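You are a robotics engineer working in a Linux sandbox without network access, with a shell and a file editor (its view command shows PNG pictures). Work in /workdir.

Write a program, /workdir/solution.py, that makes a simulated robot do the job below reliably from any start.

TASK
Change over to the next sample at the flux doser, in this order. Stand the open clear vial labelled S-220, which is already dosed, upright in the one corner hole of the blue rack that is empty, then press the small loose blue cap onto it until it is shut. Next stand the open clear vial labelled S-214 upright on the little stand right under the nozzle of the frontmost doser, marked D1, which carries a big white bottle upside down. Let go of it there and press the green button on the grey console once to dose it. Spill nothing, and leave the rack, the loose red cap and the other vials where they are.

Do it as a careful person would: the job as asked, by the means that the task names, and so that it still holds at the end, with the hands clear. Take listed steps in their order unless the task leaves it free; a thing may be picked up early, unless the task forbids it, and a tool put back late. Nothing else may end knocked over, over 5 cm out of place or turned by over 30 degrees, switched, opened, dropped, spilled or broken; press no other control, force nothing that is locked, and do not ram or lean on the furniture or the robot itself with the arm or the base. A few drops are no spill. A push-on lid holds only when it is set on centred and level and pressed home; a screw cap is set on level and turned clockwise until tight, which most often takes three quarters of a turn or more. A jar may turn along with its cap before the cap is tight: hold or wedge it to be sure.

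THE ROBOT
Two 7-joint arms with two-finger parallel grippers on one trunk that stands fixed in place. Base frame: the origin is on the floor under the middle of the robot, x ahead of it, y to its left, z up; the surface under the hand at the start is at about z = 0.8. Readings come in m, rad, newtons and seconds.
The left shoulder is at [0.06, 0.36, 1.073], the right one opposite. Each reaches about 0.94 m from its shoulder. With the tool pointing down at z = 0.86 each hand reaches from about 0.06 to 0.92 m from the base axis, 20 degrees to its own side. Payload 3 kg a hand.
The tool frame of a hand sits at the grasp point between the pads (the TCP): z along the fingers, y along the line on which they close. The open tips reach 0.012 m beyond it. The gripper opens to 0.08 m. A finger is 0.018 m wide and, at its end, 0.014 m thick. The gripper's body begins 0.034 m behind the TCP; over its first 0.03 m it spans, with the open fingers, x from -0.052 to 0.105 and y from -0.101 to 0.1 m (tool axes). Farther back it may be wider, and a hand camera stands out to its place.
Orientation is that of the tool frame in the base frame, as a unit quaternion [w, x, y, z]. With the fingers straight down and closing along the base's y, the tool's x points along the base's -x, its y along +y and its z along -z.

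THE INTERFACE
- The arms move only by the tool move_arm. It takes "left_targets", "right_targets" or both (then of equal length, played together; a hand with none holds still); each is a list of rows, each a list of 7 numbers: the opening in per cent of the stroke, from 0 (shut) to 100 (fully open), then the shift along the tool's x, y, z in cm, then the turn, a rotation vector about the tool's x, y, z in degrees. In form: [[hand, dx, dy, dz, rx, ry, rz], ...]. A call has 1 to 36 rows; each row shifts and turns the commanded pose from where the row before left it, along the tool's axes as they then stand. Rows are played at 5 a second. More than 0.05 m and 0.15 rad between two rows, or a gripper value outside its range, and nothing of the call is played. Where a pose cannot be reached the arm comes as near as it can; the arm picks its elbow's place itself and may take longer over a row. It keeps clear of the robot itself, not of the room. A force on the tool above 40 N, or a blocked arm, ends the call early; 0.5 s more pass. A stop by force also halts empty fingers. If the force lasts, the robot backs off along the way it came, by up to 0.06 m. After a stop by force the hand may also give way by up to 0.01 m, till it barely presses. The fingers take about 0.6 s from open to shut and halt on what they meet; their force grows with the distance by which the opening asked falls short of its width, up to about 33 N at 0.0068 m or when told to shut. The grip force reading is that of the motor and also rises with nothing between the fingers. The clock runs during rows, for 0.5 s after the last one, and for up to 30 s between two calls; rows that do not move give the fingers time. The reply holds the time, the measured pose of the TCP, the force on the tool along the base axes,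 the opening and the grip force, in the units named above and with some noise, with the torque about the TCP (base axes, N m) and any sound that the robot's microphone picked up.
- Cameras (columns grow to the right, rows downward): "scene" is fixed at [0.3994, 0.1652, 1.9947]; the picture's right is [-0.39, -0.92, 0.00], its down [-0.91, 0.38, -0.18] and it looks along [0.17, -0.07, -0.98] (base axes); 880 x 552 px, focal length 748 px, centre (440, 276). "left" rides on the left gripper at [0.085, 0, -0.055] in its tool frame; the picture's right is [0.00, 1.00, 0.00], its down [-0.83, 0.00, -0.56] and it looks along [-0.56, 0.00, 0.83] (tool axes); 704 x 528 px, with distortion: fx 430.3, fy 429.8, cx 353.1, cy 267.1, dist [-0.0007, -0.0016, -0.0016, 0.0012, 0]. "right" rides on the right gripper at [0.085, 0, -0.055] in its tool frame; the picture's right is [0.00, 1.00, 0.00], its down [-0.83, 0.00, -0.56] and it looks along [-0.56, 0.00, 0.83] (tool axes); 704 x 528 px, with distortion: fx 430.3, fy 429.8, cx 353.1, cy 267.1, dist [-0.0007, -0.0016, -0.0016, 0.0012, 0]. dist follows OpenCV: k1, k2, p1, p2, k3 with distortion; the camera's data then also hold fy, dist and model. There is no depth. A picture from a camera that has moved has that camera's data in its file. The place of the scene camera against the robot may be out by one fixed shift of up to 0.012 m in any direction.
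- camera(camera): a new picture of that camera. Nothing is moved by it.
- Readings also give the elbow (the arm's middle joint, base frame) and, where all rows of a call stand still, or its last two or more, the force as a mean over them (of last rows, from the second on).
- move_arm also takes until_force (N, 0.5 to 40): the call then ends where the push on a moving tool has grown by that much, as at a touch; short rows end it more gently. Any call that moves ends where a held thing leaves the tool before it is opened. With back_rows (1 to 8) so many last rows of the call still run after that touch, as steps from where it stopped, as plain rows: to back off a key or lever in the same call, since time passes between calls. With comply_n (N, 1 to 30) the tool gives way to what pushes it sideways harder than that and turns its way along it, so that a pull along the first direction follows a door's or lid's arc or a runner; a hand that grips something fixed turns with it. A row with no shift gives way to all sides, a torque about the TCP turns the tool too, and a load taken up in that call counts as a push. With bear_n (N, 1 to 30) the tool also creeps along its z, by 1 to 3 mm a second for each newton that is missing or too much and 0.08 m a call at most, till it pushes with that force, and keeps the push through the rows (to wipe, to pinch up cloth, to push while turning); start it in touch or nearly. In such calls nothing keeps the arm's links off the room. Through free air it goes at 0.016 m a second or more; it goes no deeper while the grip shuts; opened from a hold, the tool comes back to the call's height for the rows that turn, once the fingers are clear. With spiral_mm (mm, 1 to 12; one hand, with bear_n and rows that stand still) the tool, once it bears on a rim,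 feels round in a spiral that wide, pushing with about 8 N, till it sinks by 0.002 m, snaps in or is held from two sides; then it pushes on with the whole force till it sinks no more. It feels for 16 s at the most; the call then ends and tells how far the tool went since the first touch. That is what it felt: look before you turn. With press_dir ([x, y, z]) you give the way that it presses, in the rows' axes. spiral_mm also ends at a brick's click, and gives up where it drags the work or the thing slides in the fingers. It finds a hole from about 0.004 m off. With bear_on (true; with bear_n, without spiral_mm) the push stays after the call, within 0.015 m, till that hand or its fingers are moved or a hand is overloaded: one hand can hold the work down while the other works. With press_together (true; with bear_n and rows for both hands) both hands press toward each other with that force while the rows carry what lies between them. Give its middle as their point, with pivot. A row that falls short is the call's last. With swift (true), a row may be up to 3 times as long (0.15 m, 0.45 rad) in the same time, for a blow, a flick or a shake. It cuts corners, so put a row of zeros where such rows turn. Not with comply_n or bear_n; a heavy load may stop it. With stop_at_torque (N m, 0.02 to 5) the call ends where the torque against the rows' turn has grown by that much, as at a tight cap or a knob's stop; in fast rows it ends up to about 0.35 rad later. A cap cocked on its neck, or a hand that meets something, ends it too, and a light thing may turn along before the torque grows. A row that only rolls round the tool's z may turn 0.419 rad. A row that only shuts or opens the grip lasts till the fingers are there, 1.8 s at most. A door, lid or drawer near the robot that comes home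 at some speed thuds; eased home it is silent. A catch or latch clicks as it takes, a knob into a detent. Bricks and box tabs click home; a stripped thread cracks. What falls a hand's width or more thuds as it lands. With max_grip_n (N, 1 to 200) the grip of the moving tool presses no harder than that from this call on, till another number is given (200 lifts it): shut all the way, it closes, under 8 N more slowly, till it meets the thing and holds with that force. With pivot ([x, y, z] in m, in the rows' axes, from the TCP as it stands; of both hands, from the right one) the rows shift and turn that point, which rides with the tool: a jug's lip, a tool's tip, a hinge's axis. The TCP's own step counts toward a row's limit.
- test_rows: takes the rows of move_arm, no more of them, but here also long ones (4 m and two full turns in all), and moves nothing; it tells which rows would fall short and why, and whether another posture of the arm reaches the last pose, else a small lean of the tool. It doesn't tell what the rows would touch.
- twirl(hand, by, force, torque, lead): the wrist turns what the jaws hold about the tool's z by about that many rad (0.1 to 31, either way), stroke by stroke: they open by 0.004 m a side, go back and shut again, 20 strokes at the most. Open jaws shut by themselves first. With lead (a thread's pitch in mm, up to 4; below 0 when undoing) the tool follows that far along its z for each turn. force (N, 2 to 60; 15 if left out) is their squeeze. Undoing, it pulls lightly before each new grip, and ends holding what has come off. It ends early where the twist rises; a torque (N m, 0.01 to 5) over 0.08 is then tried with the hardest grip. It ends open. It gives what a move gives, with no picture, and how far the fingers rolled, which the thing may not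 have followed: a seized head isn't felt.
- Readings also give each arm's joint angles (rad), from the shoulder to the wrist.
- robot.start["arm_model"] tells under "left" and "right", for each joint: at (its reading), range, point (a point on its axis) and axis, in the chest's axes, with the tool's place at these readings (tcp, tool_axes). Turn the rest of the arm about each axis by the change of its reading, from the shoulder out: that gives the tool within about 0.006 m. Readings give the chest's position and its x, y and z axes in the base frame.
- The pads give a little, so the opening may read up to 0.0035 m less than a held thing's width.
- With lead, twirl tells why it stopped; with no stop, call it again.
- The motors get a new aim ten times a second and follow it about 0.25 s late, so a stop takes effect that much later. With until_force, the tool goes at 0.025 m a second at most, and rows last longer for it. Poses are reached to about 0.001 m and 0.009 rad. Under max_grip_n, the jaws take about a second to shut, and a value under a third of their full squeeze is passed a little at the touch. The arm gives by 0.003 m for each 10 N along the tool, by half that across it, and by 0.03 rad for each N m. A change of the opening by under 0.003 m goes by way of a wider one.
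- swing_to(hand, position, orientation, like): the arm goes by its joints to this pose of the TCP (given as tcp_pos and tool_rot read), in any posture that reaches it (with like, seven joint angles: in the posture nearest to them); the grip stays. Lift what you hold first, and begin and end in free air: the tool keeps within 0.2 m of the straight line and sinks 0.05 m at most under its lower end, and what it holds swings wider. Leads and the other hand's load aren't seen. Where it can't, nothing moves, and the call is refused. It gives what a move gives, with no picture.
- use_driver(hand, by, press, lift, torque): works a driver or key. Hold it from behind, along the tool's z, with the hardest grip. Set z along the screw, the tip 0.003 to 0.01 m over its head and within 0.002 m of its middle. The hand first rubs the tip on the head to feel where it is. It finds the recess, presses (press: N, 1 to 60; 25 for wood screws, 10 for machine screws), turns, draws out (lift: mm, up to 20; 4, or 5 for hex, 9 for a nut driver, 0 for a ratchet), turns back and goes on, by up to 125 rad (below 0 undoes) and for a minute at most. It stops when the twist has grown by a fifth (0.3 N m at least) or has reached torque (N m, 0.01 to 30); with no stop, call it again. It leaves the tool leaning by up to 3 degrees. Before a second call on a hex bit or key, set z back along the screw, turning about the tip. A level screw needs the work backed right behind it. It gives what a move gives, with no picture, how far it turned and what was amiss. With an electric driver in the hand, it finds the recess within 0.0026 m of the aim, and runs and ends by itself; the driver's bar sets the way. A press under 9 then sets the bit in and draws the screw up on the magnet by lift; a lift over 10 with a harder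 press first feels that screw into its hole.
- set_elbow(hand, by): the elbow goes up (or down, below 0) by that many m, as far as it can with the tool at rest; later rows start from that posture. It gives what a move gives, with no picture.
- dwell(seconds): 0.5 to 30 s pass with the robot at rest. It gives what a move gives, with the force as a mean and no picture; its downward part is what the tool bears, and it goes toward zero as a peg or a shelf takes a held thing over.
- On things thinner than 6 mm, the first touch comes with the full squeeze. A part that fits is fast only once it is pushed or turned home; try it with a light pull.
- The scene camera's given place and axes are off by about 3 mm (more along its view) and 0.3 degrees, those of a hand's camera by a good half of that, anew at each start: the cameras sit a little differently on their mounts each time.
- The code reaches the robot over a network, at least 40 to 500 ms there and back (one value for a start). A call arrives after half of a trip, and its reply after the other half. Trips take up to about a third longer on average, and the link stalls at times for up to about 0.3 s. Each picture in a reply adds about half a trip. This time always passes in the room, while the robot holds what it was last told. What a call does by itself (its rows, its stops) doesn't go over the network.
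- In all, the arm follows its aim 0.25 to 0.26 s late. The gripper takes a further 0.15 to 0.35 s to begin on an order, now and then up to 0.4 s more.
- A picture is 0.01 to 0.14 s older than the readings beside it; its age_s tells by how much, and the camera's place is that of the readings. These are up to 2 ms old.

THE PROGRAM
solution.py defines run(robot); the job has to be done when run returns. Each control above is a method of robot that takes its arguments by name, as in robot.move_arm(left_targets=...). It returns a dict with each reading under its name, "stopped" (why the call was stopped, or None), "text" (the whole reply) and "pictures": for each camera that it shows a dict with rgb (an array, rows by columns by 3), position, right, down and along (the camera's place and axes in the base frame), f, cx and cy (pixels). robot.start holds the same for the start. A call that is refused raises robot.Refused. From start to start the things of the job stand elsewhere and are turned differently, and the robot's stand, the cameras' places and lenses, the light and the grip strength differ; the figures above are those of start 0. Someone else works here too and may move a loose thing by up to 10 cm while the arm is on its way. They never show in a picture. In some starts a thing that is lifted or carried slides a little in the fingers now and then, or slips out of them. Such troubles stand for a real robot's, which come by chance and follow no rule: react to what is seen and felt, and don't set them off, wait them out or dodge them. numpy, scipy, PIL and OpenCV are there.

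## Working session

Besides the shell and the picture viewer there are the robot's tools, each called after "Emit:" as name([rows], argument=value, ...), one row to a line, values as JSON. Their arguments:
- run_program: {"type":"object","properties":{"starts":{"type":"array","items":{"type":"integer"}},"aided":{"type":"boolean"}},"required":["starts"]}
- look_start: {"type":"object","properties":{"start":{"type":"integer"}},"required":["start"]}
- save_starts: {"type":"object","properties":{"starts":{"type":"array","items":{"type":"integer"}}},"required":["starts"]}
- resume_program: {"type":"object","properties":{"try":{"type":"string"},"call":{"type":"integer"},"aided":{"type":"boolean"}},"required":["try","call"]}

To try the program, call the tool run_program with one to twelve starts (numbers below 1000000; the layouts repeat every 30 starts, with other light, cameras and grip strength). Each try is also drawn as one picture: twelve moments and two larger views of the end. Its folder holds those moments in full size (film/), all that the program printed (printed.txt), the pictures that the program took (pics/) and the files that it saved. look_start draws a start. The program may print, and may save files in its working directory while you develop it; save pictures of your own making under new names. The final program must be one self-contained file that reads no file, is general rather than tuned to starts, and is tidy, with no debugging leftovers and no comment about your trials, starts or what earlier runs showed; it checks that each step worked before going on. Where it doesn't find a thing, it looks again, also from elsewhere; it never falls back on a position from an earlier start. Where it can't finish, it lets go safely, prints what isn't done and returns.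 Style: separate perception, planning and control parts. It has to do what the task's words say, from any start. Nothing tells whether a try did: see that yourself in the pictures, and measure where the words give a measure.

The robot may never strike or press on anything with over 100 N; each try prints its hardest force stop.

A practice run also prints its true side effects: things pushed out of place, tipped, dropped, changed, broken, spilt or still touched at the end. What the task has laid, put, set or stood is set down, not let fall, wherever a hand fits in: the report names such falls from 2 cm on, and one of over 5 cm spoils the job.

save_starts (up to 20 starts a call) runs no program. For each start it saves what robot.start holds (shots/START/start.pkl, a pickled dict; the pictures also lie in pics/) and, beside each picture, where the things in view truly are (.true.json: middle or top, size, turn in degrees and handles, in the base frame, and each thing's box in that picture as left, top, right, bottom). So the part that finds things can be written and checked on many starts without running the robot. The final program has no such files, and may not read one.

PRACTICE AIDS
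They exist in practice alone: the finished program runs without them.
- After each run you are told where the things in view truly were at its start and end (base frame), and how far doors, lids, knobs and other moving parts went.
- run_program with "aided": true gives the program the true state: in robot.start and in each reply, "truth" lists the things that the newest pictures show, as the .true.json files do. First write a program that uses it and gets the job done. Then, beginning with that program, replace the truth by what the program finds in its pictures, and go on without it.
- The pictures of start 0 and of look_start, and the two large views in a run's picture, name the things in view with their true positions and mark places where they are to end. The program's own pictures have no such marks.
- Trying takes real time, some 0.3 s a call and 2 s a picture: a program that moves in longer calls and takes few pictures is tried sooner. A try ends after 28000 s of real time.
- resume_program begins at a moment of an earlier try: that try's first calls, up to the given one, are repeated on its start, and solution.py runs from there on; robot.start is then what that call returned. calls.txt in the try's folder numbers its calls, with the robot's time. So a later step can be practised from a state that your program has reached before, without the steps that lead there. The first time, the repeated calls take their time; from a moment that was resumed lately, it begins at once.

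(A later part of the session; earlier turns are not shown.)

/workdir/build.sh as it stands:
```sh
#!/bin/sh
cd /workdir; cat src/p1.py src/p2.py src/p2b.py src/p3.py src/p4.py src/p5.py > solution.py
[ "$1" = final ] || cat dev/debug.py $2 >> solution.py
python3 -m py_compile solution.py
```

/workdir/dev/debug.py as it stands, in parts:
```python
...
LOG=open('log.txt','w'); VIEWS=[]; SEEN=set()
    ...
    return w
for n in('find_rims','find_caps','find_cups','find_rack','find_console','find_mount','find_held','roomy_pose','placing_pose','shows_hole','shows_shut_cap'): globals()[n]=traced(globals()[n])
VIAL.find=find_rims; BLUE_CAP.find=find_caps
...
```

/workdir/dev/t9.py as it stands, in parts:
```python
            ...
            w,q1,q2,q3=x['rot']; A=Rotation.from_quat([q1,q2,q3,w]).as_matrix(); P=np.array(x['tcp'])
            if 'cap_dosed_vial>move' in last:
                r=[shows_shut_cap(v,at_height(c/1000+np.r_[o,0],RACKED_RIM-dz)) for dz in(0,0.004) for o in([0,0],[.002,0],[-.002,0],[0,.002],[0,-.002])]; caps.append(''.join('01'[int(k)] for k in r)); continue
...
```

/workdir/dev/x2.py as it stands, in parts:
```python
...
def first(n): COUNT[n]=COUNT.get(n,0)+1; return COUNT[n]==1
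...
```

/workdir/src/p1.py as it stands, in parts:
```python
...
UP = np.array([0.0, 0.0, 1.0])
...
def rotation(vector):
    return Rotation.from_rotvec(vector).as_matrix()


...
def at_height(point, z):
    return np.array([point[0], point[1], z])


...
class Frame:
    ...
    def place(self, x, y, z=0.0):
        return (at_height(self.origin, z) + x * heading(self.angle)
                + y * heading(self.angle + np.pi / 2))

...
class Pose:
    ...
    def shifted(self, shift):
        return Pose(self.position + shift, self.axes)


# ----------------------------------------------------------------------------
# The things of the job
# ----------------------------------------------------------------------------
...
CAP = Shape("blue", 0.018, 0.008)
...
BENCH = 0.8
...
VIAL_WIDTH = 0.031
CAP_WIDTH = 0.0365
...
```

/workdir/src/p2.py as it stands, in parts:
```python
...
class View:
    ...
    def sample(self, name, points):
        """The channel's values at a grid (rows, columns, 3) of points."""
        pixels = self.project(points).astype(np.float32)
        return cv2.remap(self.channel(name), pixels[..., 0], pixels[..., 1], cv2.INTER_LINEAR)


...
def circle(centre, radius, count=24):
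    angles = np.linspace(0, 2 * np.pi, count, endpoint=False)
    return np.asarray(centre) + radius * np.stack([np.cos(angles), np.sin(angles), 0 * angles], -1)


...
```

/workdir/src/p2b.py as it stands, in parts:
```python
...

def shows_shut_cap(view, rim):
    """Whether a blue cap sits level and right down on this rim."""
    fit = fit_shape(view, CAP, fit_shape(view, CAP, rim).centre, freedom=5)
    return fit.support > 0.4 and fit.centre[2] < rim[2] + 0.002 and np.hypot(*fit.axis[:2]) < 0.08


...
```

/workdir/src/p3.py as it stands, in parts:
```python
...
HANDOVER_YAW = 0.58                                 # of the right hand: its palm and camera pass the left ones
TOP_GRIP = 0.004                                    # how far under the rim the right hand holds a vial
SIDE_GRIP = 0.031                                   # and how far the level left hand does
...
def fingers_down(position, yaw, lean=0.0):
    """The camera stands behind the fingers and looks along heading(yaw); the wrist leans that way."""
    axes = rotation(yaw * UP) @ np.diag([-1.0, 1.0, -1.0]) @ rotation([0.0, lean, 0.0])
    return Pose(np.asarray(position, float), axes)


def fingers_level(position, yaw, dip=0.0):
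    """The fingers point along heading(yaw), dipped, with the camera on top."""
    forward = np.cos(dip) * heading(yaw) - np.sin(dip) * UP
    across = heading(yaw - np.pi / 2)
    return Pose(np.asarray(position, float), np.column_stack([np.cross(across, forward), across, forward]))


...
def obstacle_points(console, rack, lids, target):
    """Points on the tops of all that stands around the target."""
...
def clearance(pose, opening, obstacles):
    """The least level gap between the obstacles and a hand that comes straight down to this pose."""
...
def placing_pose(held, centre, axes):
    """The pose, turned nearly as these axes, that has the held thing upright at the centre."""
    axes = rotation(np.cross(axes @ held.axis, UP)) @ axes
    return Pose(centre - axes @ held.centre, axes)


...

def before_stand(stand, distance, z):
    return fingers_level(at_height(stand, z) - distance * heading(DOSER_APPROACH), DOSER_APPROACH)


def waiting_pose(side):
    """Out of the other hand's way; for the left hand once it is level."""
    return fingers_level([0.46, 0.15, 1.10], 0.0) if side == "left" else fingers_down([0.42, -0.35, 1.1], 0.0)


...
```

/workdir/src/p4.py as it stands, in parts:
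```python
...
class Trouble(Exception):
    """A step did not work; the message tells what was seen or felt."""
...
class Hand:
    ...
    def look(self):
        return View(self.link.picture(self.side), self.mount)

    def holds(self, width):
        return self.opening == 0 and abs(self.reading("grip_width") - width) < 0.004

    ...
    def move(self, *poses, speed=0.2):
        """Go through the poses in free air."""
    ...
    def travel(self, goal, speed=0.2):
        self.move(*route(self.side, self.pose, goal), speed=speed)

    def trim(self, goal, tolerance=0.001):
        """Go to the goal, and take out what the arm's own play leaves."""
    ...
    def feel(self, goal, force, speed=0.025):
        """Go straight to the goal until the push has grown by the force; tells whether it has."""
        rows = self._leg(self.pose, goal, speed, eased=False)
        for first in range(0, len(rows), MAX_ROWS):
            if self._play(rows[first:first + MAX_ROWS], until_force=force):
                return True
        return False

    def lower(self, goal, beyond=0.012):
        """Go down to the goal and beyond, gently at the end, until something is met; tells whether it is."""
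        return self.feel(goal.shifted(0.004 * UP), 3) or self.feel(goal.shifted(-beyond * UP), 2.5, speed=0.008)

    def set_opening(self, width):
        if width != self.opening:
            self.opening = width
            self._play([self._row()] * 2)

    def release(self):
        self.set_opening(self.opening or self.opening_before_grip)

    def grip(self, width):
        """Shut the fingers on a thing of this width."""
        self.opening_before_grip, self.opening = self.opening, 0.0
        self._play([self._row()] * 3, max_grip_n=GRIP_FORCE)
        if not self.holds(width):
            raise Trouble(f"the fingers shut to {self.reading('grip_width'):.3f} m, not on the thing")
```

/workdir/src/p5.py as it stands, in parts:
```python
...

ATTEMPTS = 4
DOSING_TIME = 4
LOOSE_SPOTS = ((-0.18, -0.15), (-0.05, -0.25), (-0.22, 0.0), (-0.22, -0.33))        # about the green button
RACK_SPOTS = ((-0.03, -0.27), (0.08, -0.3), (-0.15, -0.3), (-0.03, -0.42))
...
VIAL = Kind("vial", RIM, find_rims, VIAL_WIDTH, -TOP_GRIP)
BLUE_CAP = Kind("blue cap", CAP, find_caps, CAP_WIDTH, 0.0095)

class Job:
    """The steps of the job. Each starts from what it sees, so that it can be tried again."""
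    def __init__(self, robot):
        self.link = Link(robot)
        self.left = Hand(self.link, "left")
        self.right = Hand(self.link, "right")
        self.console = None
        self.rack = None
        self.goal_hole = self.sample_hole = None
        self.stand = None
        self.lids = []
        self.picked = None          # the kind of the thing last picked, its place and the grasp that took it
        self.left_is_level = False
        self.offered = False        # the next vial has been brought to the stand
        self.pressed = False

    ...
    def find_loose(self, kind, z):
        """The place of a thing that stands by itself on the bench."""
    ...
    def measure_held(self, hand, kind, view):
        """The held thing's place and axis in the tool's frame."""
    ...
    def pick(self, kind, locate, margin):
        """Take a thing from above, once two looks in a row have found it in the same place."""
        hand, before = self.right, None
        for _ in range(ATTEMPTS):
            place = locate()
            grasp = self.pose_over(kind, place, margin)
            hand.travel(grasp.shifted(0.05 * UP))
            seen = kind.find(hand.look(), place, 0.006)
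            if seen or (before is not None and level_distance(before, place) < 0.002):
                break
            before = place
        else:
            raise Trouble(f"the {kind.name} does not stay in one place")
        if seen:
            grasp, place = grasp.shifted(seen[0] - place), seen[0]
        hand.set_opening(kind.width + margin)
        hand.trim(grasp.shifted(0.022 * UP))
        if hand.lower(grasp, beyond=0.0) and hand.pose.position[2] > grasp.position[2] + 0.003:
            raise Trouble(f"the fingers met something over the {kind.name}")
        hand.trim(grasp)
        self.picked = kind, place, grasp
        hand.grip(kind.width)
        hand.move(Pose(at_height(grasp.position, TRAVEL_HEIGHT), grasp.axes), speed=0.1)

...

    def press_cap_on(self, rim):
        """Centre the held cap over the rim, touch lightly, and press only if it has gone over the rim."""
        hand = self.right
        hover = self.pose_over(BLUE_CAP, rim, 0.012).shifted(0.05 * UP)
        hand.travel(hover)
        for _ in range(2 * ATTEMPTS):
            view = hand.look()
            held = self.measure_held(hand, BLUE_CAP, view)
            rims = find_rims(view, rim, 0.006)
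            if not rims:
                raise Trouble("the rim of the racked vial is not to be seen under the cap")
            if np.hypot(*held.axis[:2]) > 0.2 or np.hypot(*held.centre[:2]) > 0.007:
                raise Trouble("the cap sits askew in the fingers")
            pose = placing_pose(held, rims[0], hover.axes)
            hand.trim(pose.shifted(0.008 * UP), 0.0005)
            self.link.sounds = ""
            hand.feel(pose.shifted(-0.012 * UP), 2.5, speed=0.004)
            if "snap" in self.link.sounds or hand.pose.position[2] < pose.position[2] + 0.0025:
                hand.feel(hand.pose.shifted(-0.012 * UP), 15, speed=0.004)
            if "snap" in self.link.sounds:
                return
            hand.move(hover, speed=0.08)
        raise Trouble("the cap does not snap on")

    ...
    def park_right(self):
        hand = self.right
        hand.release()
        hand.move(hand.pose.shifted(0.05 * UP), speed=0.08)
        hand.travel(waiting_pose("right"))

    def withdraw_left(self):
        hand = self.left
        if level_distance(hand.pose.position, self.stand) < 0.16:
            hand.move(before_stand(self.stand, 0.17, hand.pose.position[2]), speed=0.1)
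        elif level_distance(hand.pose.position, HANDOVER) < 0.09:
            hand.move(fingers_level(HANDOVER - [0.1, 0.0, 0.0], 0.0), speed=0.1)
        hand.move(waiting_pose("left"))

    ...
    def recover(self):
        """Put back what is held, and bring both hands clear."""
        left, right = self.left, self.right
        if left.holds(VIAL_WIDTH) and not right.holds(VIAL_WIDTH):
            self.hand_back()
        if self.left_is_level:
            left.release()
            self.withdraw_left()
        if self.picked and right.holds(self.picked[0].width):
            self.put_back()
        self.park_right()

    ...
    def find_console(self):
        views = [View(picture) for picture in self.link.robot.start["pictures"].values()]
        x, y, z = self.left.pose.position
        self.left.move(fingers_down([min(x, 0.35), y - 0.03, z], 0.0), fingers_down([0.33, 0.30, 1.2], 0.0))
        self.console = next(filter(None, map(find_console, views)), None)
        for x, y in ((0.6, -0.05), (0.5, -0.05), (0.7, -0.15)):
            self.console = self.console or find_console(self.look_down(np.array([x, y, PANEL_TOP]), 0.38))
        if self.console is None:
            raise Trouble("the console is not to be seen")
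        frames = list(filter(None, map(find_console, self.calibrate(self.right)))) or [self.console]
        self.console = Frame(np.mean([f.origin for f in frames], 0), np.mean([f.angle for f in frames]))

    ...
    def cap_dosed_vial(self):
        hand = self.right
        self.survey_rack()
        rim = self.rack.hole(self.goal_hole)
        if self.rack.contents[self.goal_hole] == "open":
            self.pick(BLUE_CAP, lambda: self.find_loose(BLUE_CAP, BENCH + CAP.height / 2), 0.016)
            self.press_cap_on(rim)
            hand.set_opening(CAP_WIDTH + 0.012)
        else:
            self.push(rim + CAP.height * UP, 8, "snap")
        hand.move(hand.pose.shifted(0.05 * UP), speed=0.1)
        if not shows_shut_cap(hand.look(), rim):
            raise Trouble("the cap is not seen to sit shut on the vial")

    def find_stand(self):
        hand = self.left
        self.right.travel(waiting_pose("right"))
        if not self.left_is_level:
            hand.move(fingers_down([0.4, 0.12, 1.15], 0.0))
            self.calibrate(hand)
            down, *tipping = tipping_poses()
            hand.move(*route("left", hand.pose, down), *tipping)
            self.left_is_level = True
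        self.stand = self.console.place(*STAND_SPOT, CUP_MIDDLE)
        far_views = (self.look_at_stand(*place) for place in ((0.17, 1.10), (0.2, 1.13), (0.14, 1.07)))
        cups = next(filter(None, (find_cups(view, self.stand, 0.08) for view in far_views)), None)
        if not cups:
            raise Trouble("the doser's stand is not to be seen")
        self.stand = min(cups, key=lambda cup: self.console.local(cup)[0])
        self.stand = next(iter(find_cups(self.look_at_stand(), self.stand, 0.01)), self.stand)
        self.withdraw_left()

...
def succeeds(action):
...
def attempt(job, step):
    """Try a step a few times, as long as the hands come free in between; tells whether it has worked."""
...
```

```bash
cd /workdir && python - <<'E'
import re
def sub(path,old,new):
    s=open(path).read(); assert s.count(old)==1,(path,old,s.count(old)); open(path,'w').write(s.replace(old,new))
import glob
def where(old):
    fs=[f for f in sorted(glob.glob('src/p*.py')) if old in open(f).read()]; assert len(fs)==1,(old,fs); return fs[0]
def rep(old,new): sub(where(old),old,new)

rep('''def shows_shut_cap(view, rim):''','''def shows_hollow(view, centre):
    """Whether the cap at this place has its open side up: then it is dark along the inside of its wall."""
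    middle, inside = (view.sample("light", circle(centre + CAP.height / 2 * UP, radius, 48)[None])
                      for radius in (0.003, 0.011))
    return np.percentile(inside, 25) < 0.67 * np.percentile(middle, 25)


def shows_shut_cap(view, rim):''')

rep('''TOP_GRIP = 0.004 ''','''FACING = np.array([0.5, -0.06, 1.05])               # where the hands meet tip to tip, away from the mixer
CAP_GRIP = 0.0095                                   # how far over the cap's middle the TCP is when it holds it
TOP_GRIP = 0.004 ''')
rep('''CAP_WIDTH, 0.0095)''','''CAP_WIDTH, CAP_GRIP)''')

rep('''def before_stand(stand, distance, z):''','''def facing_poses(held):
    """The poses in which the left and the right hand hold the cap from its two sides, with crossed fingers."""
    def tipped(pose, angle):
        turn = rotation([angle, 0.0, 0.0])
        return Pose(FACING + turn @ pose.position, turn @ pose.axes)

    offer = placing_pose(held, np.zeros(3), fingers_down(FACING, np.pi / 2).axes)
    return tipped(fingers_down(CAP_GRIP * UP, 0.0), -np.pi / 2), tipped(offer, np.pi / 2)


def laying_pose(console, obstacles):
    """The pose in which a hand has most room to lay the cap on the bench before the console."""
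    spots = (console.place(-0.17, y, BENCH + CAP.height / 2 + CAP_GRIP) for y in np.linspace(-0.1, 0.06, 9))
    return max((fingers_down(spot, 0.0) for spot in spots), key=lambda pose: clearance(pose, CAP_WIDTH, obstacles))


def before_stand(stand, distance, z):''')

rep('''def waiting_pose(side):
    """Out of the other hand's way; for the left hand once it is level."""
    return fingers_level([0.46, 0.15, 1.10], 0.0) if side == "left" else fingers_down([0.42, -0.35, 1.1], 0.0)
''','''LEFT_PARKED = fingers_down([0.33, 0.30, 1.2], 0.0)
LEFT_READY = fingers_down([0.4, 0.12, 1.15], 0.0)           # past the mixer
LEFT_LEVEL = fingers_level([0.46, 0.15, 1.10], 0.0)
RIGHT_PARKED = fingers_down([0.42, -0.35, 1.1], 0.0)
RIGHT_READY = fingers_down(FACING - [0.0, 0.25, 0.0], np.pi / 2)
''')
s=open('src/p5.py').read()
s=s.replace('waiting_pose("right")','RIGHT_PARKED').replace('waiting_pose("left")','LEFT_LEVEL')
s=s.replace('fingers_down([0.33, 0.30, 1.2], 0.0)','LEFT_PARKED').replace('fingers_down([0.4, 0.12, 1.15], 0.0)','LEFT_READY')
open('src/p5.py','w').write(s)

rep('''    def press_cap_on(self, rim):''','''    def pick_cap(self):
        """Take the blue cap by its top; if it lies open side up, turn it over first."""
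        hand = self.right
        for _ in range(ATTEMPTS):
            self.pick(BLUE_CAP, lambda: self.find_loose(BLUE_CAP, BENCH + CAP.height / 2), 0.016)
            view = hand.look()
            held = self.measure_held(hand, BLUE_CAP, view)
            if not shows_hollow(view, hand.pose.position + hand.pose.axes @ held.centre):
                return
            self.turn_cap_over(held)
        raise Trouble("the cap does not stay top up")

    def turn_cap_over(self, held):
        """Pass the cap to the left hand tip to tip, so that this one holds it the other way round."""
        right, left = self.right, self.left
        take, offer = facing_poses(held)
        right.travel(RIGHT_READY)
        self.facing = True
        left.move(LEFT_READY, take)
        left.set_opening(CAP_WIDTH + 0.016)
        left.trim(take)
        right.move(offer.shifted([0.0, -0.08, 0.0]))
        right.trim(offer.shifted([0.0, -0.02, 0.0]))
        if right.feel(offer, 3):
            raise Trouble("the cap met something on its way to the left hand")
        right.trim(offer)
        left.grip(CAP_WIDTH)
        right.release()
        self.part_hands()

    def part_hands(self):
        """Part the hands that face each other; the left one lays the cap down if it alone has it."""
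        right, left = self.right, self.left
        if right.holds(CAP_WIDTH):
            left.release()
        right.move(right.pose.backed(0.06), RIGHT_READY, RIGHT_PARKED)
        if left.holds(CAP_WIDTH):
            pose = laying_pose(self.console, obstacle_points(self.console, self.rack, self.lids, FACING))
            left.move(left.pose.backed(0.03), Pose(at_height(pose.position, FACING[2]), pose.axes))
            left.trim(pose.shifted(0.015 * UP))
            left.lower(pose)
        left.release()
        left.move(left.pose.backed(0.08), LEFT_READY, LEFT_PARKED)
        self.facing = False

    def press_cap_on(self, rim):''')
rep('''            self.pick(BLUE_CAP, lambda: self.find_loose(BLUE_CAP, BENCH + CAP.height / 2), 0.016)
            self.press_cap_on(rim)''','''            self.pick_cap()
            self.press_cap_on(rim)''')
rep('''        left, right = self.left, self.right
        if left.holds(VIAL_WIDTH) and''','''        left, right = self.left, self.right
        if self.facing:
            self.part_hands()
        if left.holds(VIAL_WIDTH) and''')
rep('''        self.left_is_level = False
''','''        self.facing = False         # the hands are tipped towards each other to turn the cap over
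        self.left_is_level = False
''')
rep('''        return Pose(self.position + shift, self.axes)
''','''        return Pose(self.position + shift, self.axes)

    def backed(self, distance):
        return self.shifted(-distance * self.axes[:, 2])
''')
rep('''ATTEMPTS = 4
''','''ATTEMPTS = 4
STEP_ATTEMPTS = 6
''')
rep('''    for _ in range(ATTEMPTS):
        if succeeds(step):''','''    for _ in range(STEP_ATTEMPTS):
        if succeeds(step):''')
E
sed -i "s/'shows_hole','shows_shut_cap')/'shows_hole','shows_shut_cap','shows_hollow','laying_pose')/" dev/debug.py
grep -n waiting_pose src/*.py; cat dev/x3.py | head -40; cat dev/summ.sh
```

```text
def run(robot):
    global GRIP_FORCE
    GRIP_FORCE=FORCE
    J=Job(robot); L,R=J.left,J.right; L.opening=0.051; R.opening=0.0; R.opening_before_grip=0.041
    J.stand=np.array([0.856,0.32,CUP_MIDDLE])
    L.grip(VIAL_WIDTH); R.set_opening(VIAL_WIDTH+0.016); R.move(R.pose.shifted(0.04*UP),speed=0.08); R.move(R.pose.shifted([-0.05,-0.25,0.0]))
    L.mount=np.array([1.3,0.4,-0.7,0.5,-2.3,2.7])/1000
    out=[]
    def rep():
        r=robot.camera(camera='left'); t=[x for x in r['truth'] if x['name']=='sample vial' and x['centre'][2]>0.9]
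        P=L.pose
        out.append('%.0fs w%.1f %s t%s'%(J.link.readings['time_s'],1000*L.reading('grip_width'),np.round(mm((np.array(t[0]['centre'])-P.position)@P.axes)) if t else None,t[0].get('tilt') if t else ''))
    rep()
    for i in range(5):
        L.move(before_stand(J.stand,0.15,CARRY_HEIGHT),before_stand(J.stand,0.075,CARRY_HEIGHT),speed=0.12); rep()
        J.withdraw_left()
        rep(); J.link.call('dwell',seconds=8); rep()
    print(FORCE,' | '.join(out))
FORCE=7
#!/bin/bash
# compact per-run digest
for d in "$@"; do echo "== $d $(tail -1 $d/printed.txt | cut -c1-150)"; grep -h "TROUBLE" $d/log.txt | cut -c1-140
 echo " mounts $(grep find_mount $d/log.txt | awk '{print $NF}' | xargs) room $(grep 'room ' $d/log.txt | awk '{print $2}' | xargs) hole $(grep shows_hole $d/log.txt | awk '{print $2}' | xargs) heard $(grep -o 'heard: [a-z, ]*' $d/log.txt | cut -c8- | xargs) capTouches $(grep -c 'press_cap_on>feel' $d/log.txt)"
 grep measure_held $d/log.txt | sed 's/measure_held Fit//; s/  */ /g; s/ *-\?57\.[0-9]//; s/axis //; s/sup //' | tr '\n' ';'; echo
done
```

```bash
cd /workdir && ./build.sh dev && echo ok
```

```text
ok
```

Emit:
run_program(starts=[127])

```text
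start 127: the simulator could not run this start; take another
```

```bash
cd /workdir; ls -d runs/02[5-9]* 2>/dev/null; ls runs/025* 2>/dev/null; tail -5 runs/025*/log.txt runs/025*/printed.txt 2>/dev/null; df -h /workdir | tail -1
```

```text
/dev/vda        252G  3.8G   78G   5% /
```

```bash
cd /workdir && cat > dev/x5.py <<'E'

_sh=shows_hollow; _n=[0]
def shows_hollow(view,centre):
    _n[0]+=1; r=_sh(view,centre)
    return True if _n[0]==1 else r
_run2=run
def run(robot):
    job=Job(robot)
    try:
        for step in (job.find_console,job.rack_dosed_vial,job.cap_dosed_vial):
            if not attempt(job,step): print('FAILED',step.__name__); return
        print('capped')
    finally: pickle.dump(VIEWS,open('views.pkl','wb')); LOG.close()
E
./build.sh dev dev/x5.py && echo ok
```

```text
ok
```

Emit:
run_program(starts=[10], aided=true)

```text
start 10: the program ran to its end; ended at 317 s after 146 calls; force stops 0; side effects: none; picture: runs/026_start10/film.png
truly, at the start (base frame, m): dosed sample vial middle [0.575, -0.2, 0.831], turned -90.0 degrees; corner blue rack well top [0.674, -0.218, 0.804], turned 77.0 degrees; sample vial middle [0.688, -0.35, 0.835], turned 77.0 degrees; first doser stand top [0.756, 0.27, 0.995], turned -90.0 degrees; dose button middle [0.579, -0.028, 0.856], slid to -0.0 (shut 0.0, open 0.004); front mixer clamp middle [0.521, 0.384, 1.268], turned to 0.0 degrees (shut 0.0, open 155.0); front mixer cup middle [0.532, 0.383, 1.206], turned to 0.0 degrees (shut 0.0, open 360.0); vial cap middle [0.697, -0.309, 0.865], turned 77.0 degrees; rear mixer button middle [0.579, -0.124, 0.856], slid to -0.0 (shut 0.0, open 0.004); vial cap middle [0.715, -0.227, 0.865], turned 77.0 degrees; blank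 vial middle [0.656, -0.3, 0.835], turned 77.0 degrees; blank vial middle [0.647, -0.341, 0.835], turned 77.0 degrees; emergency stop button middle [0.66, -0.12, 0.874], slid to 0.0 (shut 0.0, open 0.008); sample vial middle [0.697, -0.309, 0.835], turned 77.0 degrees; small vial rack middle [0.681, -0.284, 0.821], turned 77.0 degrees; front mixer button middle [0.579, -0.076, 0.856], slid to -0.0 (shut 0.0, open 0.004)
truly, at the end (base frame, m): dosed sample vial middle [0.673, -0.217, 0.835], turned -138.0 degrees; corner blue rack well top [0.674, -0.218, 0.804], turned 77.0 degrees; sample vial middle [0.688, -0.35, 0.835], turned 77.0 degrees; first doser stand top [0.756, 0.27, 0.995], turned -90.0 degrees; dose button middle [0.579, -0.028, 0.856], slid to -0.0 (shut 0.0, open 0.004); vial cap middle [0.673, -0.217, 0.865], turned -156.0 degrees; vial cap middle [0.715, -0.227, 0.865], turned 77.0 degrees; rejected sample vial middle [0.715, -0.227, 0.835], turned 77.0 degrees; emergency stop button middle [0.66, -0.12, 0.874], slid to 0.0 (shut 0.0, open 0.008); vial cap middle [0.697, -0.309, 0.865], turned 77.0 degrees; small vial rack middle [0.681, -0.284, 0.821], turned 77.0 degrees; blank vial middle [0.656, -0.3, 0.835], turned 77.0 degrees; sample vial middle [0.697, -0.309, 0.835], turned 77.0 degrees; rear mixer button middle [0.579, -0.124, 0.856], slid to -0.0 (shut 0.0, open 0.004); blank vial middle [0.647, -0.341, 0.835], turned 77.0 degrees; front mixer button middle [0.579, -0.076, 0.856], slid to -0.0 (shut 0.0, open 0.004)
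truly, parts that move: dose button slides from 0 (shut) to 4 (open) mm: -0 at the start, -0 to -0 on the way, -0 at the end; front mixer clamp turns from 0 (shut) to 155 (open) degrees: 0 at the start, 0 to 0 on the way, 0 at the end; front mixer cup turns from 0 (shut) to 360 (open) degrees: 0 at the start, 0 to 0 on the way, 0 at the end; rear mixer button slides from 0 (shut) to 4 (open) mm: -0 at the start, -0 to -0 on the way, -0 at the end; emergency stop button slides from 0 (shut) to 8 (open) mm: 0 at the start, 0 to 0 on the way, 0 at the end; front mixer button slides from 0 (shut) to 4 (open) mm: -0 at the start, -0 to -0 on the way, -0 at the end; grams dial turns from 0 (shut) to 100 (open) degrees: 0 at the start, 0 to 0 on the way, 0 at the end; doser dial turns from 0 (shut) to 135 (open) degrees: 0 at the start, 0 to 0 on the way, 0 at the end
Trouble: the left hand was stopped: stopped in row 11 (left hand): the held thing left the tool; the commanded pose is now the measured one.
capped
```

```bash
cd /workdir && awk '/pick_cap/{f=1} f' runs/026_start10/log.txt | grep -v "look_down\|pic \|find_rack\|room" | sed 's/attempt>//; s/succeeds>//; s/cap_dosed_vial>//' | cut -c1-210 | head -150
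```

```text
96.2 pick_cap>pick>travel>move r 18 [ 420.3 -100.6  863.8] w 79.5 F [ 0.1 -0.9  0. ]  
     T vial drawer (0.437, -0.004, 0.662) None
   find_caps [ 420.2 -100.9  804. ]
97.8 pick_cap>pick>set_opening r 2 [ 420.3 -100.6  863.9] w 52.6 F [-0.4 -0.4 -0.1]  
99.8 pick_cap>pick>trim>move r 7 [ 421.2 -100.5  835.8] w 52.6 F [ 0.3 -0.2 -0.2]  
100.8 pick_cap>pick>trim>move r 2 [ 421.2 -100.6  835.9] w 52.6 F [ 0.1  0.  -0.5]  
101.8 pick_cap>pick>trim>move r 2 [ 420.1 -100.3  835.8] w 52.6 F [ 0.6 -0.2  0.3]  
103.2 pick_cap>pick>lower>feel r 4 [ 420.2 -101.1  817.4] w 52.6 F [-0.3  0.   0.1] 3 
104.8 pick_cap>pick>lower>feel r 3 [ 420.1 -101.8  812.3] w 52.6 F [0.  0.  0.4] 2.5 stopped in row 3 (right hand): TOUCH
105.8 pick_cap>pick>trim>move r 2 [ 420.1 -101.8  813.4] w 52.6 F [-0.2  0.  -0.1]  
107.4 pick_cap>pick>grip r 3 [ 419.7 -101.4  813.5] w 35.8 F [-0.5 -0.4 -0.6]  
110.6 pick_cap>pick>move r 13 [ 418.9 -100.3  959.1] w 35.8 F [-0.8  0.1  0.8]  
     T vial cap (0.42, -0.1, 0.95) 0
   find_held Fit [ 420.8 -100.2  949.2] axis [ 0.1  0.6 57.3] sup 0.92
   measure_held Fit [-1.7 -1.1  9.9] axis [ -0.3   0.5 -57.3] sup 0.92
   shows_hollow False
   placing_pose Pose [-1.  -1.7  9.9] yaw -270
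114.5 pick_cap>turn_cap_over>travel>move r 14 [ 501.2 -308.7 1051.2] w 35.8 F [ 0.8  0.1 -0.1]  
120.3 pick_cap>turn_cap_over>move l 26 [ 501.   -51.  1050.7] w 79.9 F [-0.1 -0.5 -0.7]  
121.7 pick_cap>turn_cap_over>set_opening l 2 [ 501.   -51.  1050.6] w 52.2 F [ 0.6 -0.4  0.2]  
122.7 pick_cap>turn_cap_over>trim>move l 2 [ 500.   -49.7 1049.5] w 52.2 F [ 0.  -0.1 -0.3]  
126.7 pick_cap>turn_cap_over>move r 17 [ 498.3 -150.8 1048.2] w 35.8 F [0.1 1.  0.7]  
129.1 pick_cap>turn_cap_over>trim>move r 9 [ 498.5  -90.2 1048.5] w 35.8 F [-0.4  1.   0.9]  
130.7 pick_cap>turn_cap_over>feel r 5 [ 498.7  -69.6 1048.4] w 35.8 F [-0.7  0.3  0.2] 3 
132.3 pick_cap>turn_cap_over>grip l 3 [ 500.   -49.7 1049.4] w 36.0 F [-0.7 -0.7  0.4]  
133.7 pick_cap>turn_cap_over>release>set_opening r 2 [ 498.7  -69.9 1048.5] w 52.7 F [0.1 0.1 0.3]  
138.7 pick_cap>turn_cap_over>part_hands>move r 22 [ 500.8 -310.3 1049.6] w 52.7 F [ 0.7 -0.8  0. ]  
142.7 pick_cap>turn_cap_over>part_hands>move r 17 [ 421.  -350.4 1099.9] w 52.7 F [ 0.6  0.1 -0.5]  
   laying_pose Pose [ 409.2 -109.3  813.5] yaw 0
147.7 pick_cap>turn_cap_over>part_hands>move l 22 [ 408.6 -109.9 1051.1] w 36.0 F [-1.   0.4 -0.7]  
152.1 pick_cap>turn_cap_over>part_hands>trim>move l 19 [ 408.4 -108.4  828. ] w 36.0 F [-0.4 -0.8  0.6]  
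153.1 pick_cap>turn_cap_over>part_hands>trim>move l 2 [ 408.4 -108.4  828.1] w 36.0 F [-0.5  0.7 -0.2]  
154.1 pick_cap>turn_cap_over>part_hands>trim>move l 2 [ 408.4 -108.4  828. ] w 36.0 F [ 0.2  0.2 -0.6]  
155.1 pick_cap>turn_cap_over>part_hands>trim>move l 2 [ 409.  -109.1  828.2] w 36.0 F [-0.1 -0.4  0.4]  
156.3 pick_cap>turn_cap_over>part_hands>lower>feel l 3 [ 409.1 -109.3  816.9] w 36.0 F [ 0.8 -0.3  0.3] 3 
157.5 pick_cap>turn_cap_over>part_hands>lower>feel l 10 [ 409.  -109.2  815.3] w 36.0 F [0.9 0.5 0.7] 2.5 stopped in row 3 (left hand): TOUCH
158.9 pick_cap>turn_cap_over>part_hands>release>set_opening l 2 [ 409.  -109.2  815.3] w 52.0 F [ 0.2 -0.1  0.3]  
165.5 pick_cap>turn_cap_over>part_hands>move l 30 [ 331.5  300.8 1199.9] w 52.0 F [-1.   0.2 -0.3]  
     T vial cap (0.408, -0.109, 0.804) 180
   find_caps [ 407.8 -110.1  804. ]
   find_caps [ 407.7 -110.4  804. ]
178.2 pick_cap>pick>travel>move r 18 [ 406.8 -110.7  863.8] w 79.5 F [ 0.7  0.1 -0.1]  
   find_caps [ 408.4 -109.7  804. ]
179.8 pick_cap>pick>set_opening r 2 [ 406.8 -110.7  863.8] w 52.7 F [0.3 0.5 0.3]  
181.8 pick_cap>pick>trim>move r 7 [ 409.2 -110.2  834.5] w 52.7 F [-0.3 -0.6  0.5]  
182.8 pick_cap>pick>trim>move r 2 [ 408.3 -109.4  835.5] w 52.7 F [ 0.9  0.  -0.2]  
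184.2 pick_cap>pick>lower>feel r 4 [ 408.1 -109.5  817.5] w 52.7 F [-0.9  0.1  0.2] 3 
185.4 pick_cap>pick>lower>feel r 3 [ 408.6 -109.6  813.5] w 52.7 F [-0.6  0.5  0. ] 2.5 
187.0 pick_cap>pick>grip r 3 [ 408.6 -109.6  813.4] w 35.6 F [-0.6 -1.3  0.8]  
190.2 pick_cap>pick>move r 13 [ 407.4 -111.2  959.9] w 35.6 F [-0.3 -0.5  0.3]  
     T vial cap (0.407, -0.112, 0.951) 180
   find_held Fit [ 408.2 -111.8  950.6] axis [ 0.4  0.4 57.3] sup 0.92
   measure_held Fit [-0.3 -0.9  9.3] axis [ -0.6   0.2 -57.3] sup 0.92
   shows_hollow True
   placing_pose Pose [-0.9 -0.4  9.3] yaw -270
194.5 pick_cap>turn_cap_over>travel>move r 14 [ 499.7 -309.4 1051.4] w 35.6 F [ 0.3 -0.7  0.1]  
200.3 pick_cap>turn_cap_over>move l 26 [ 501.4  -50.4 1050.5] w 52.0 F [-0.6 -1.   0.3]  
201.3 pick_cap>turn_cap_over>trim>move l 2 [ 500.2  -51.4 1050.5] w 52.0 F [ 0.   0.5 -0.7]  
202.3 pick_cap>turn_cap_over>trim>move l 2 [ 500.2  -50.3 1050.3] w 52.0 F [ 0.5 -0.4 -0.3]  
206.3 pick_cap>turn_cap_over>move r 17 [ 501.2 -148.7 1048.2] w 35.6 F [ 0.3 -0.2  0. ]  
208.7 pick_cap>turn_cap_over>trim>move r 9 [ 498.5  -89.3 1050. ] w 35.6 F [-0.3 -0.3 -0.3]  
210.3 pick_cap>turn_cap_over>feel r 5 [ 499.   -69.3 1049.9] w 35.6 F [ 0.3 -0.3  0. ] 3 
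211.9 pick_cap>turn_cap_over>grip l 3 [ 500.   -50.3 1049.8] w 35.8 F [ 0.4  0.7 -0.3]  
213.3 pick_cap>turn_cap_over>release>set_opening r 2 [ 499.1  -69.5 1050.3] w 52.7 F [0.2 0.  0. ]  
218.3 pick_cap>turn_cap_over>part_hands>move r 22 [ 499.3 -311.1 1050.2] w 52.7 F [ 1.  -0.2  0.2]  
222.3 pick_cap>turn_cap_over>part_hands>move r 17 [ 419.4 -350.6 1100. ] w 52.7 F [-0.1  0.3  0.1]  
   laying_pose Pose [ 409.2 -109.3  813.5] yaw 0
227.3 pick_cap>turn_cap_over>part_hands>move l 22 [ 409.8 -109.3 1050.3] w 35.8 F [ 0.  -0.3  0.6]  
229.9 pick_cap>turn_cap_over>part_hands>trim>move l 19 [ 410.  -109.4  942.6] w 0.0 F [ 0.2 -0.5 -1. ]  stopped in row 11 (left hand): the held thing left the tool; the commanded pose is now the measured one he
TROUBLE the left hand was stopped: stopped in row 11 (left hand): the held thing left the tool; the commanded pose is now the measured one
234.9 <genexpr>>recover>part_hands>move r 22 [ 499.9 -309.5 1049.6] w 52.7 F [ 0.5 -0.3  0.6]  
238.9 <genexpr>>recover>part_hands>move r 17 [ 419.8 -349.1 1101.2] w 52.7 F [0.8 0.5 0.2]  
240.4 recover>part_hands>release>set_opening l 2 [ 410.1 -109.1  942.8] w 52.3 F [ 0.3 -0.4 -0.4]  
246.5 <genexpr>>recover>part_hands>move l 27 [ 330.6  299.1 1199.7] w 52.3 F [-0.4 -0.3  0.4]  
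248.9 <genexpr>>recover>park_right>move r 9 [ 420.3 -350.  1150.3] w 52.7 F [0.  0.9 0.4]  
251.2 recover>park_right>travel>move r 9 [ 420.4 -349.1 1099.7] w 52.7 F [-0.4 -0.1  0. ]  
     T vial cap (0.409, -0.107, 0.804) 0
   find_caps [ 409.9 -108.   804. ]
   find_caps [ 409.8 -108.   804. ]
270.2 pick_cap>pick>travel>move r 18 [ 410.4 -107.1  864.9] w 79.6 F [ 0.8 -0.1  0.2]  
   find_caps [ 409.5 -108.   804. ]
271.8 pick_cap>pick>set_opening r 2 [ 410.5 -107.2  865. ] w 52.8 F [-0.2  0.4  0.1]  
273.8 pick_cap>pick>trim>move r 7 [ 409.4 -108.9  835.6] w 52.8 F [-0.8 -0.1  0.2]  
275.1 pick_cap>pick>lower>feel r 4 [ 409.2 -107.2  817.8] w 52.8 F [ 0.2 -0.4  0.7] 3 
276.3 pick_cap>pick>lower>feel r 3 [ 410.1 -108.8  813.2] w 52.8 F [-0.1 -0.5 -0.5] 2.5 
277.3 pick_cap>pick>trim>move r 2 [ 410.1 -108.9  813.2] w 52.8 F [ 0.4 -1.2 -0.6]  
278.4 pick_cap>pick>trim>move r 2 [ 409.  -107.9  813.2] w 52.8 F [-0.2 -0.3 -1.6]  
280.0 pick_cap>pick>grip r 3 [ 409.  -108.2  813. ] w 36.2 F [-0.5 -0.9 -0.2]  
283.2 pick_cap>pick>move r 13 [ 410.7 -108.3  960.7] w 36.2 F [0.8 0.  0.6]  
     T vial cap (0.411, -0.108, 0.952) 0
   find_held Fit [ 412.7 -108.   950.9] axis [ 0.   0.3 57.3] sup 0.96
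   measure_held Fit [-1.8 -0.9  9.8] axis [ -0.1   0.5 -57.3] sup 0.96
   shows_hollow False
288.1 press_cap_on>travel>move r 19 [ 674.5 -218.   924.8] w 36.2 F [0.8 0.5 0.6]  
     T vial cap (0.675, -0.218, 0.916) 0
   find_held Fit [ 676.4 -218.4  915.3] axis [ 0.2  0.3 57.3] sup 0.99
   measure_held Fit [-1.8 -0.7  9.5] axis [ -0.3   0.1 -57.3] sup 0.99
   find_rims [ 673.6 -217.6  865. ]
   placing_pose Pose [ 671.6 -217.3  874.5] yaw 11
290.9 press_cap_on>trim>move r 8 [ 670.9 -217.7  882. ] w 36.2 F [-0.7  0.1 -0.7]  
291.8 press_cap_on>trim>move r 2 [ 672.1 -217.4  882.2] w 36.2 F [0.4 0.3 0.4]  
292.8 press_cap_on>trim>move r 2 [ 672.2 -216.5  882.1] w 36.2 F [-0.1  0.4  0. ]  
293.8 press_cap_on>trim>move r 2 [ 671.6 -217.1  882.8] w 36.2 F [0.1 0.3 0.4]  
296.3 press_cap_on>feel r 26 [ 671.6 -217.   878.8] w 36.2 F [ 0.8 -0.2  1.2] 2.5 stopped in row 9 (right hand): TOUCH
298.5 press_cap_on>move r 8 [ 674.2 -218.1  924.2] w 36.2 F [-0.6  0.1 -0.1]  
     T vial cap (0.675, -0.218, 0.915) 0
   find_held Fit [ 676.  -218.4  914.6] axis [ 0.5  0.1 57.3] sup 0.99
   measure_held Fit [-1.7 -0.7  9.6] axis [ -0.5   0.4 -57.3] sup 0.99
   find_rims [ 673.3 -217.5  865. ]
   placing_pose Pose [ 671.5 -217.2  874.6] yaw 11
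301.1 press_cap_on>trim>move r 8 [ 672.3 -217.7  881.8] w 36.2 F [-0.1  0.2  0.5]  
302.1 press_cap_on>trim>move r 2 [ 671.2 -217.7  882.7] w 36.2 F [-0.4  0.4  0.2]  
303.1 press_cap_on>trim>move r 2 [ 671.1 -217.7  882.7] w 36.2 F [ 0.6 -0.5 -0.6]  
304.1 press_cap_on>trim>move r 2 [ 671.1 -217.7  882.7] w 36.2 F [-0.2 -0.8 -0.3]  
305.1 press_cap_on>trim>move r 2 [ 672.1 -217.8  882.6] w 36.2 F [0.4 0.2 1.5]  
306.1 press_cap_on>trim>move r 2 [ 671.1 -217.8  882.7] w 36.2 F [0.8 0.5 0.5]  
307.1 press_cap_on>trim>move r 2 [ 671.3 -216.6  882.8] w 36.2 F [-0.7  0.4 -0.1]  
310.3 press_cap_on>feel r 26 [ 671.6 -217.3  875.2] w 36.2 F [-0.7  0.2  1.3] 2.5 stopped in row 12 (right hand): TOUCH
313.8 press_cap_on>feel r 16 [ 672.4 -216.8  874.1] w 36.2 F [ 1.1 -0.2  1.6] 15 stopped in row 14 (right hand): TOUCH heard: snap
315.1 set_opening r 2 [ 671.4 -216.7  873. ] w 47.9 F [ 0.2 -0.4  0.2]  
317.3 move r 8 [ 671.6 -217.6  922.2] w 47.9 F [0.5 0.3 0. ]  
     T vial cap (0.673, -0.217, 0.865) 0
   shows_shut_cap True
```

View /workdir/runs/026_start10/film.png

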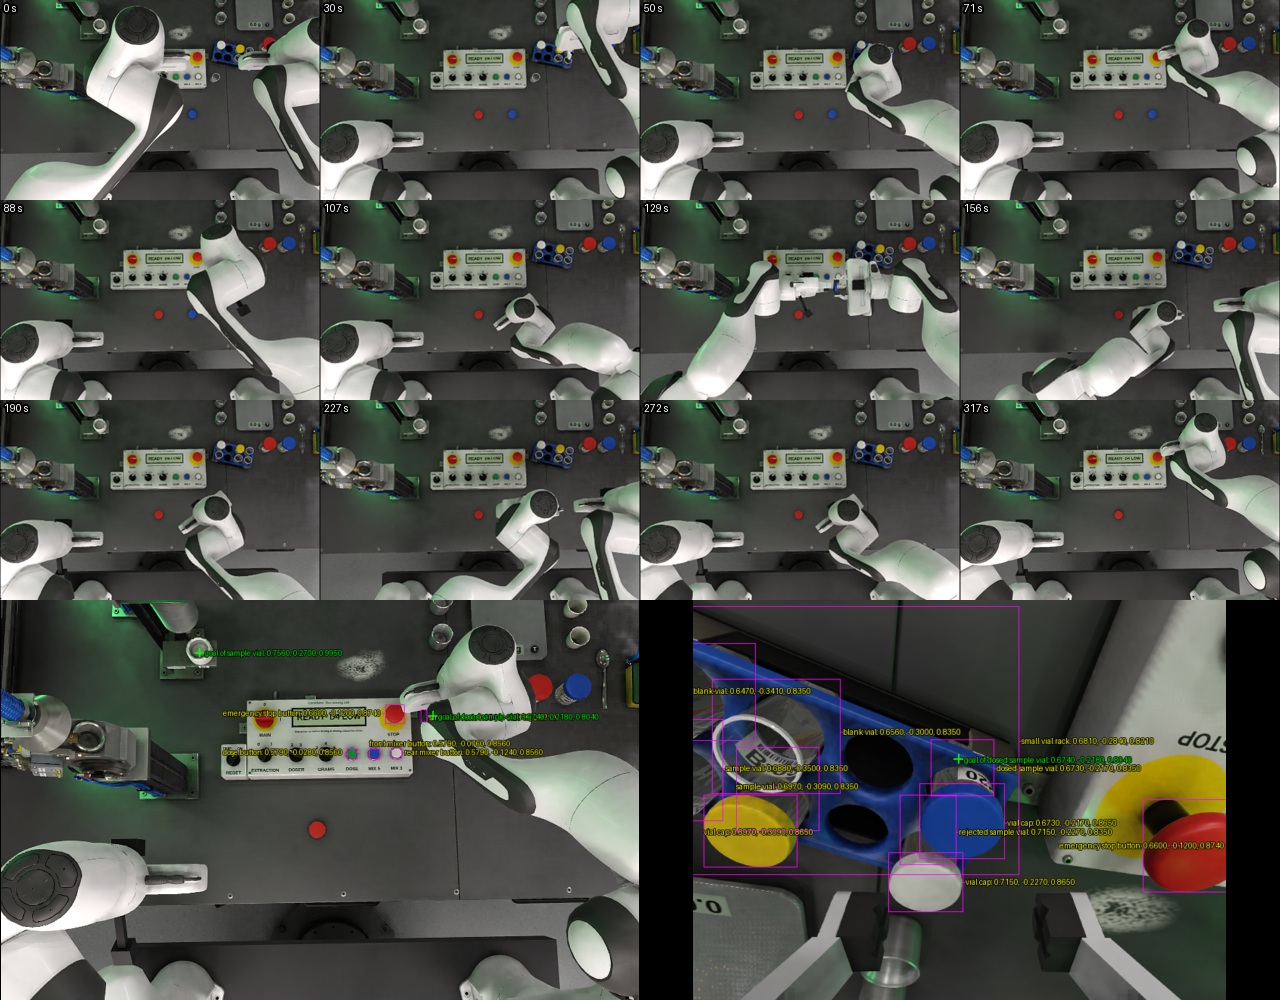

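```bash
cd /workdir && cat > dev/x6.py <<'E'

_pick=Job.pick; _n=[0]
def pick(self,kind,locate,margin):
    _pick(self,kind,locate,margin)
    if kind is BLUE_CAP and _n[0]<3:
        _n[0]+=1; h=self.right; rng=np.random.default_rng(int(1000*self.link.readings['time_s']))
        P=h.pose; t=rng.uniform(0.35,0.7)*np.array([0,rng.choice([-1,1]),0])+np.array([rng.uniform(-.25,.25),0,0])
        h.move(Pose(at_height(P.position,rng.uniform(0.92,0.96)),P.axes@rotation(t)))
        h.release(); raise Trouble('test drop')
Job.pick=pick
STEP_ATTEMPTS=8
def run(robot):
    job=Job(robot)
    try:
        for step in (job.find_console,job.rack_dosed_vial,job.cap_dosed_vial):
            if not attempt(job,step): print('FAILED',step.__name__); return
        print('capped')
    finally: pickle.dump(VIEWS,open('views.pkl','wb')); LOG.close()
E
./build.sh dev dev/x6.py && echo ok
```

```text
ok
```

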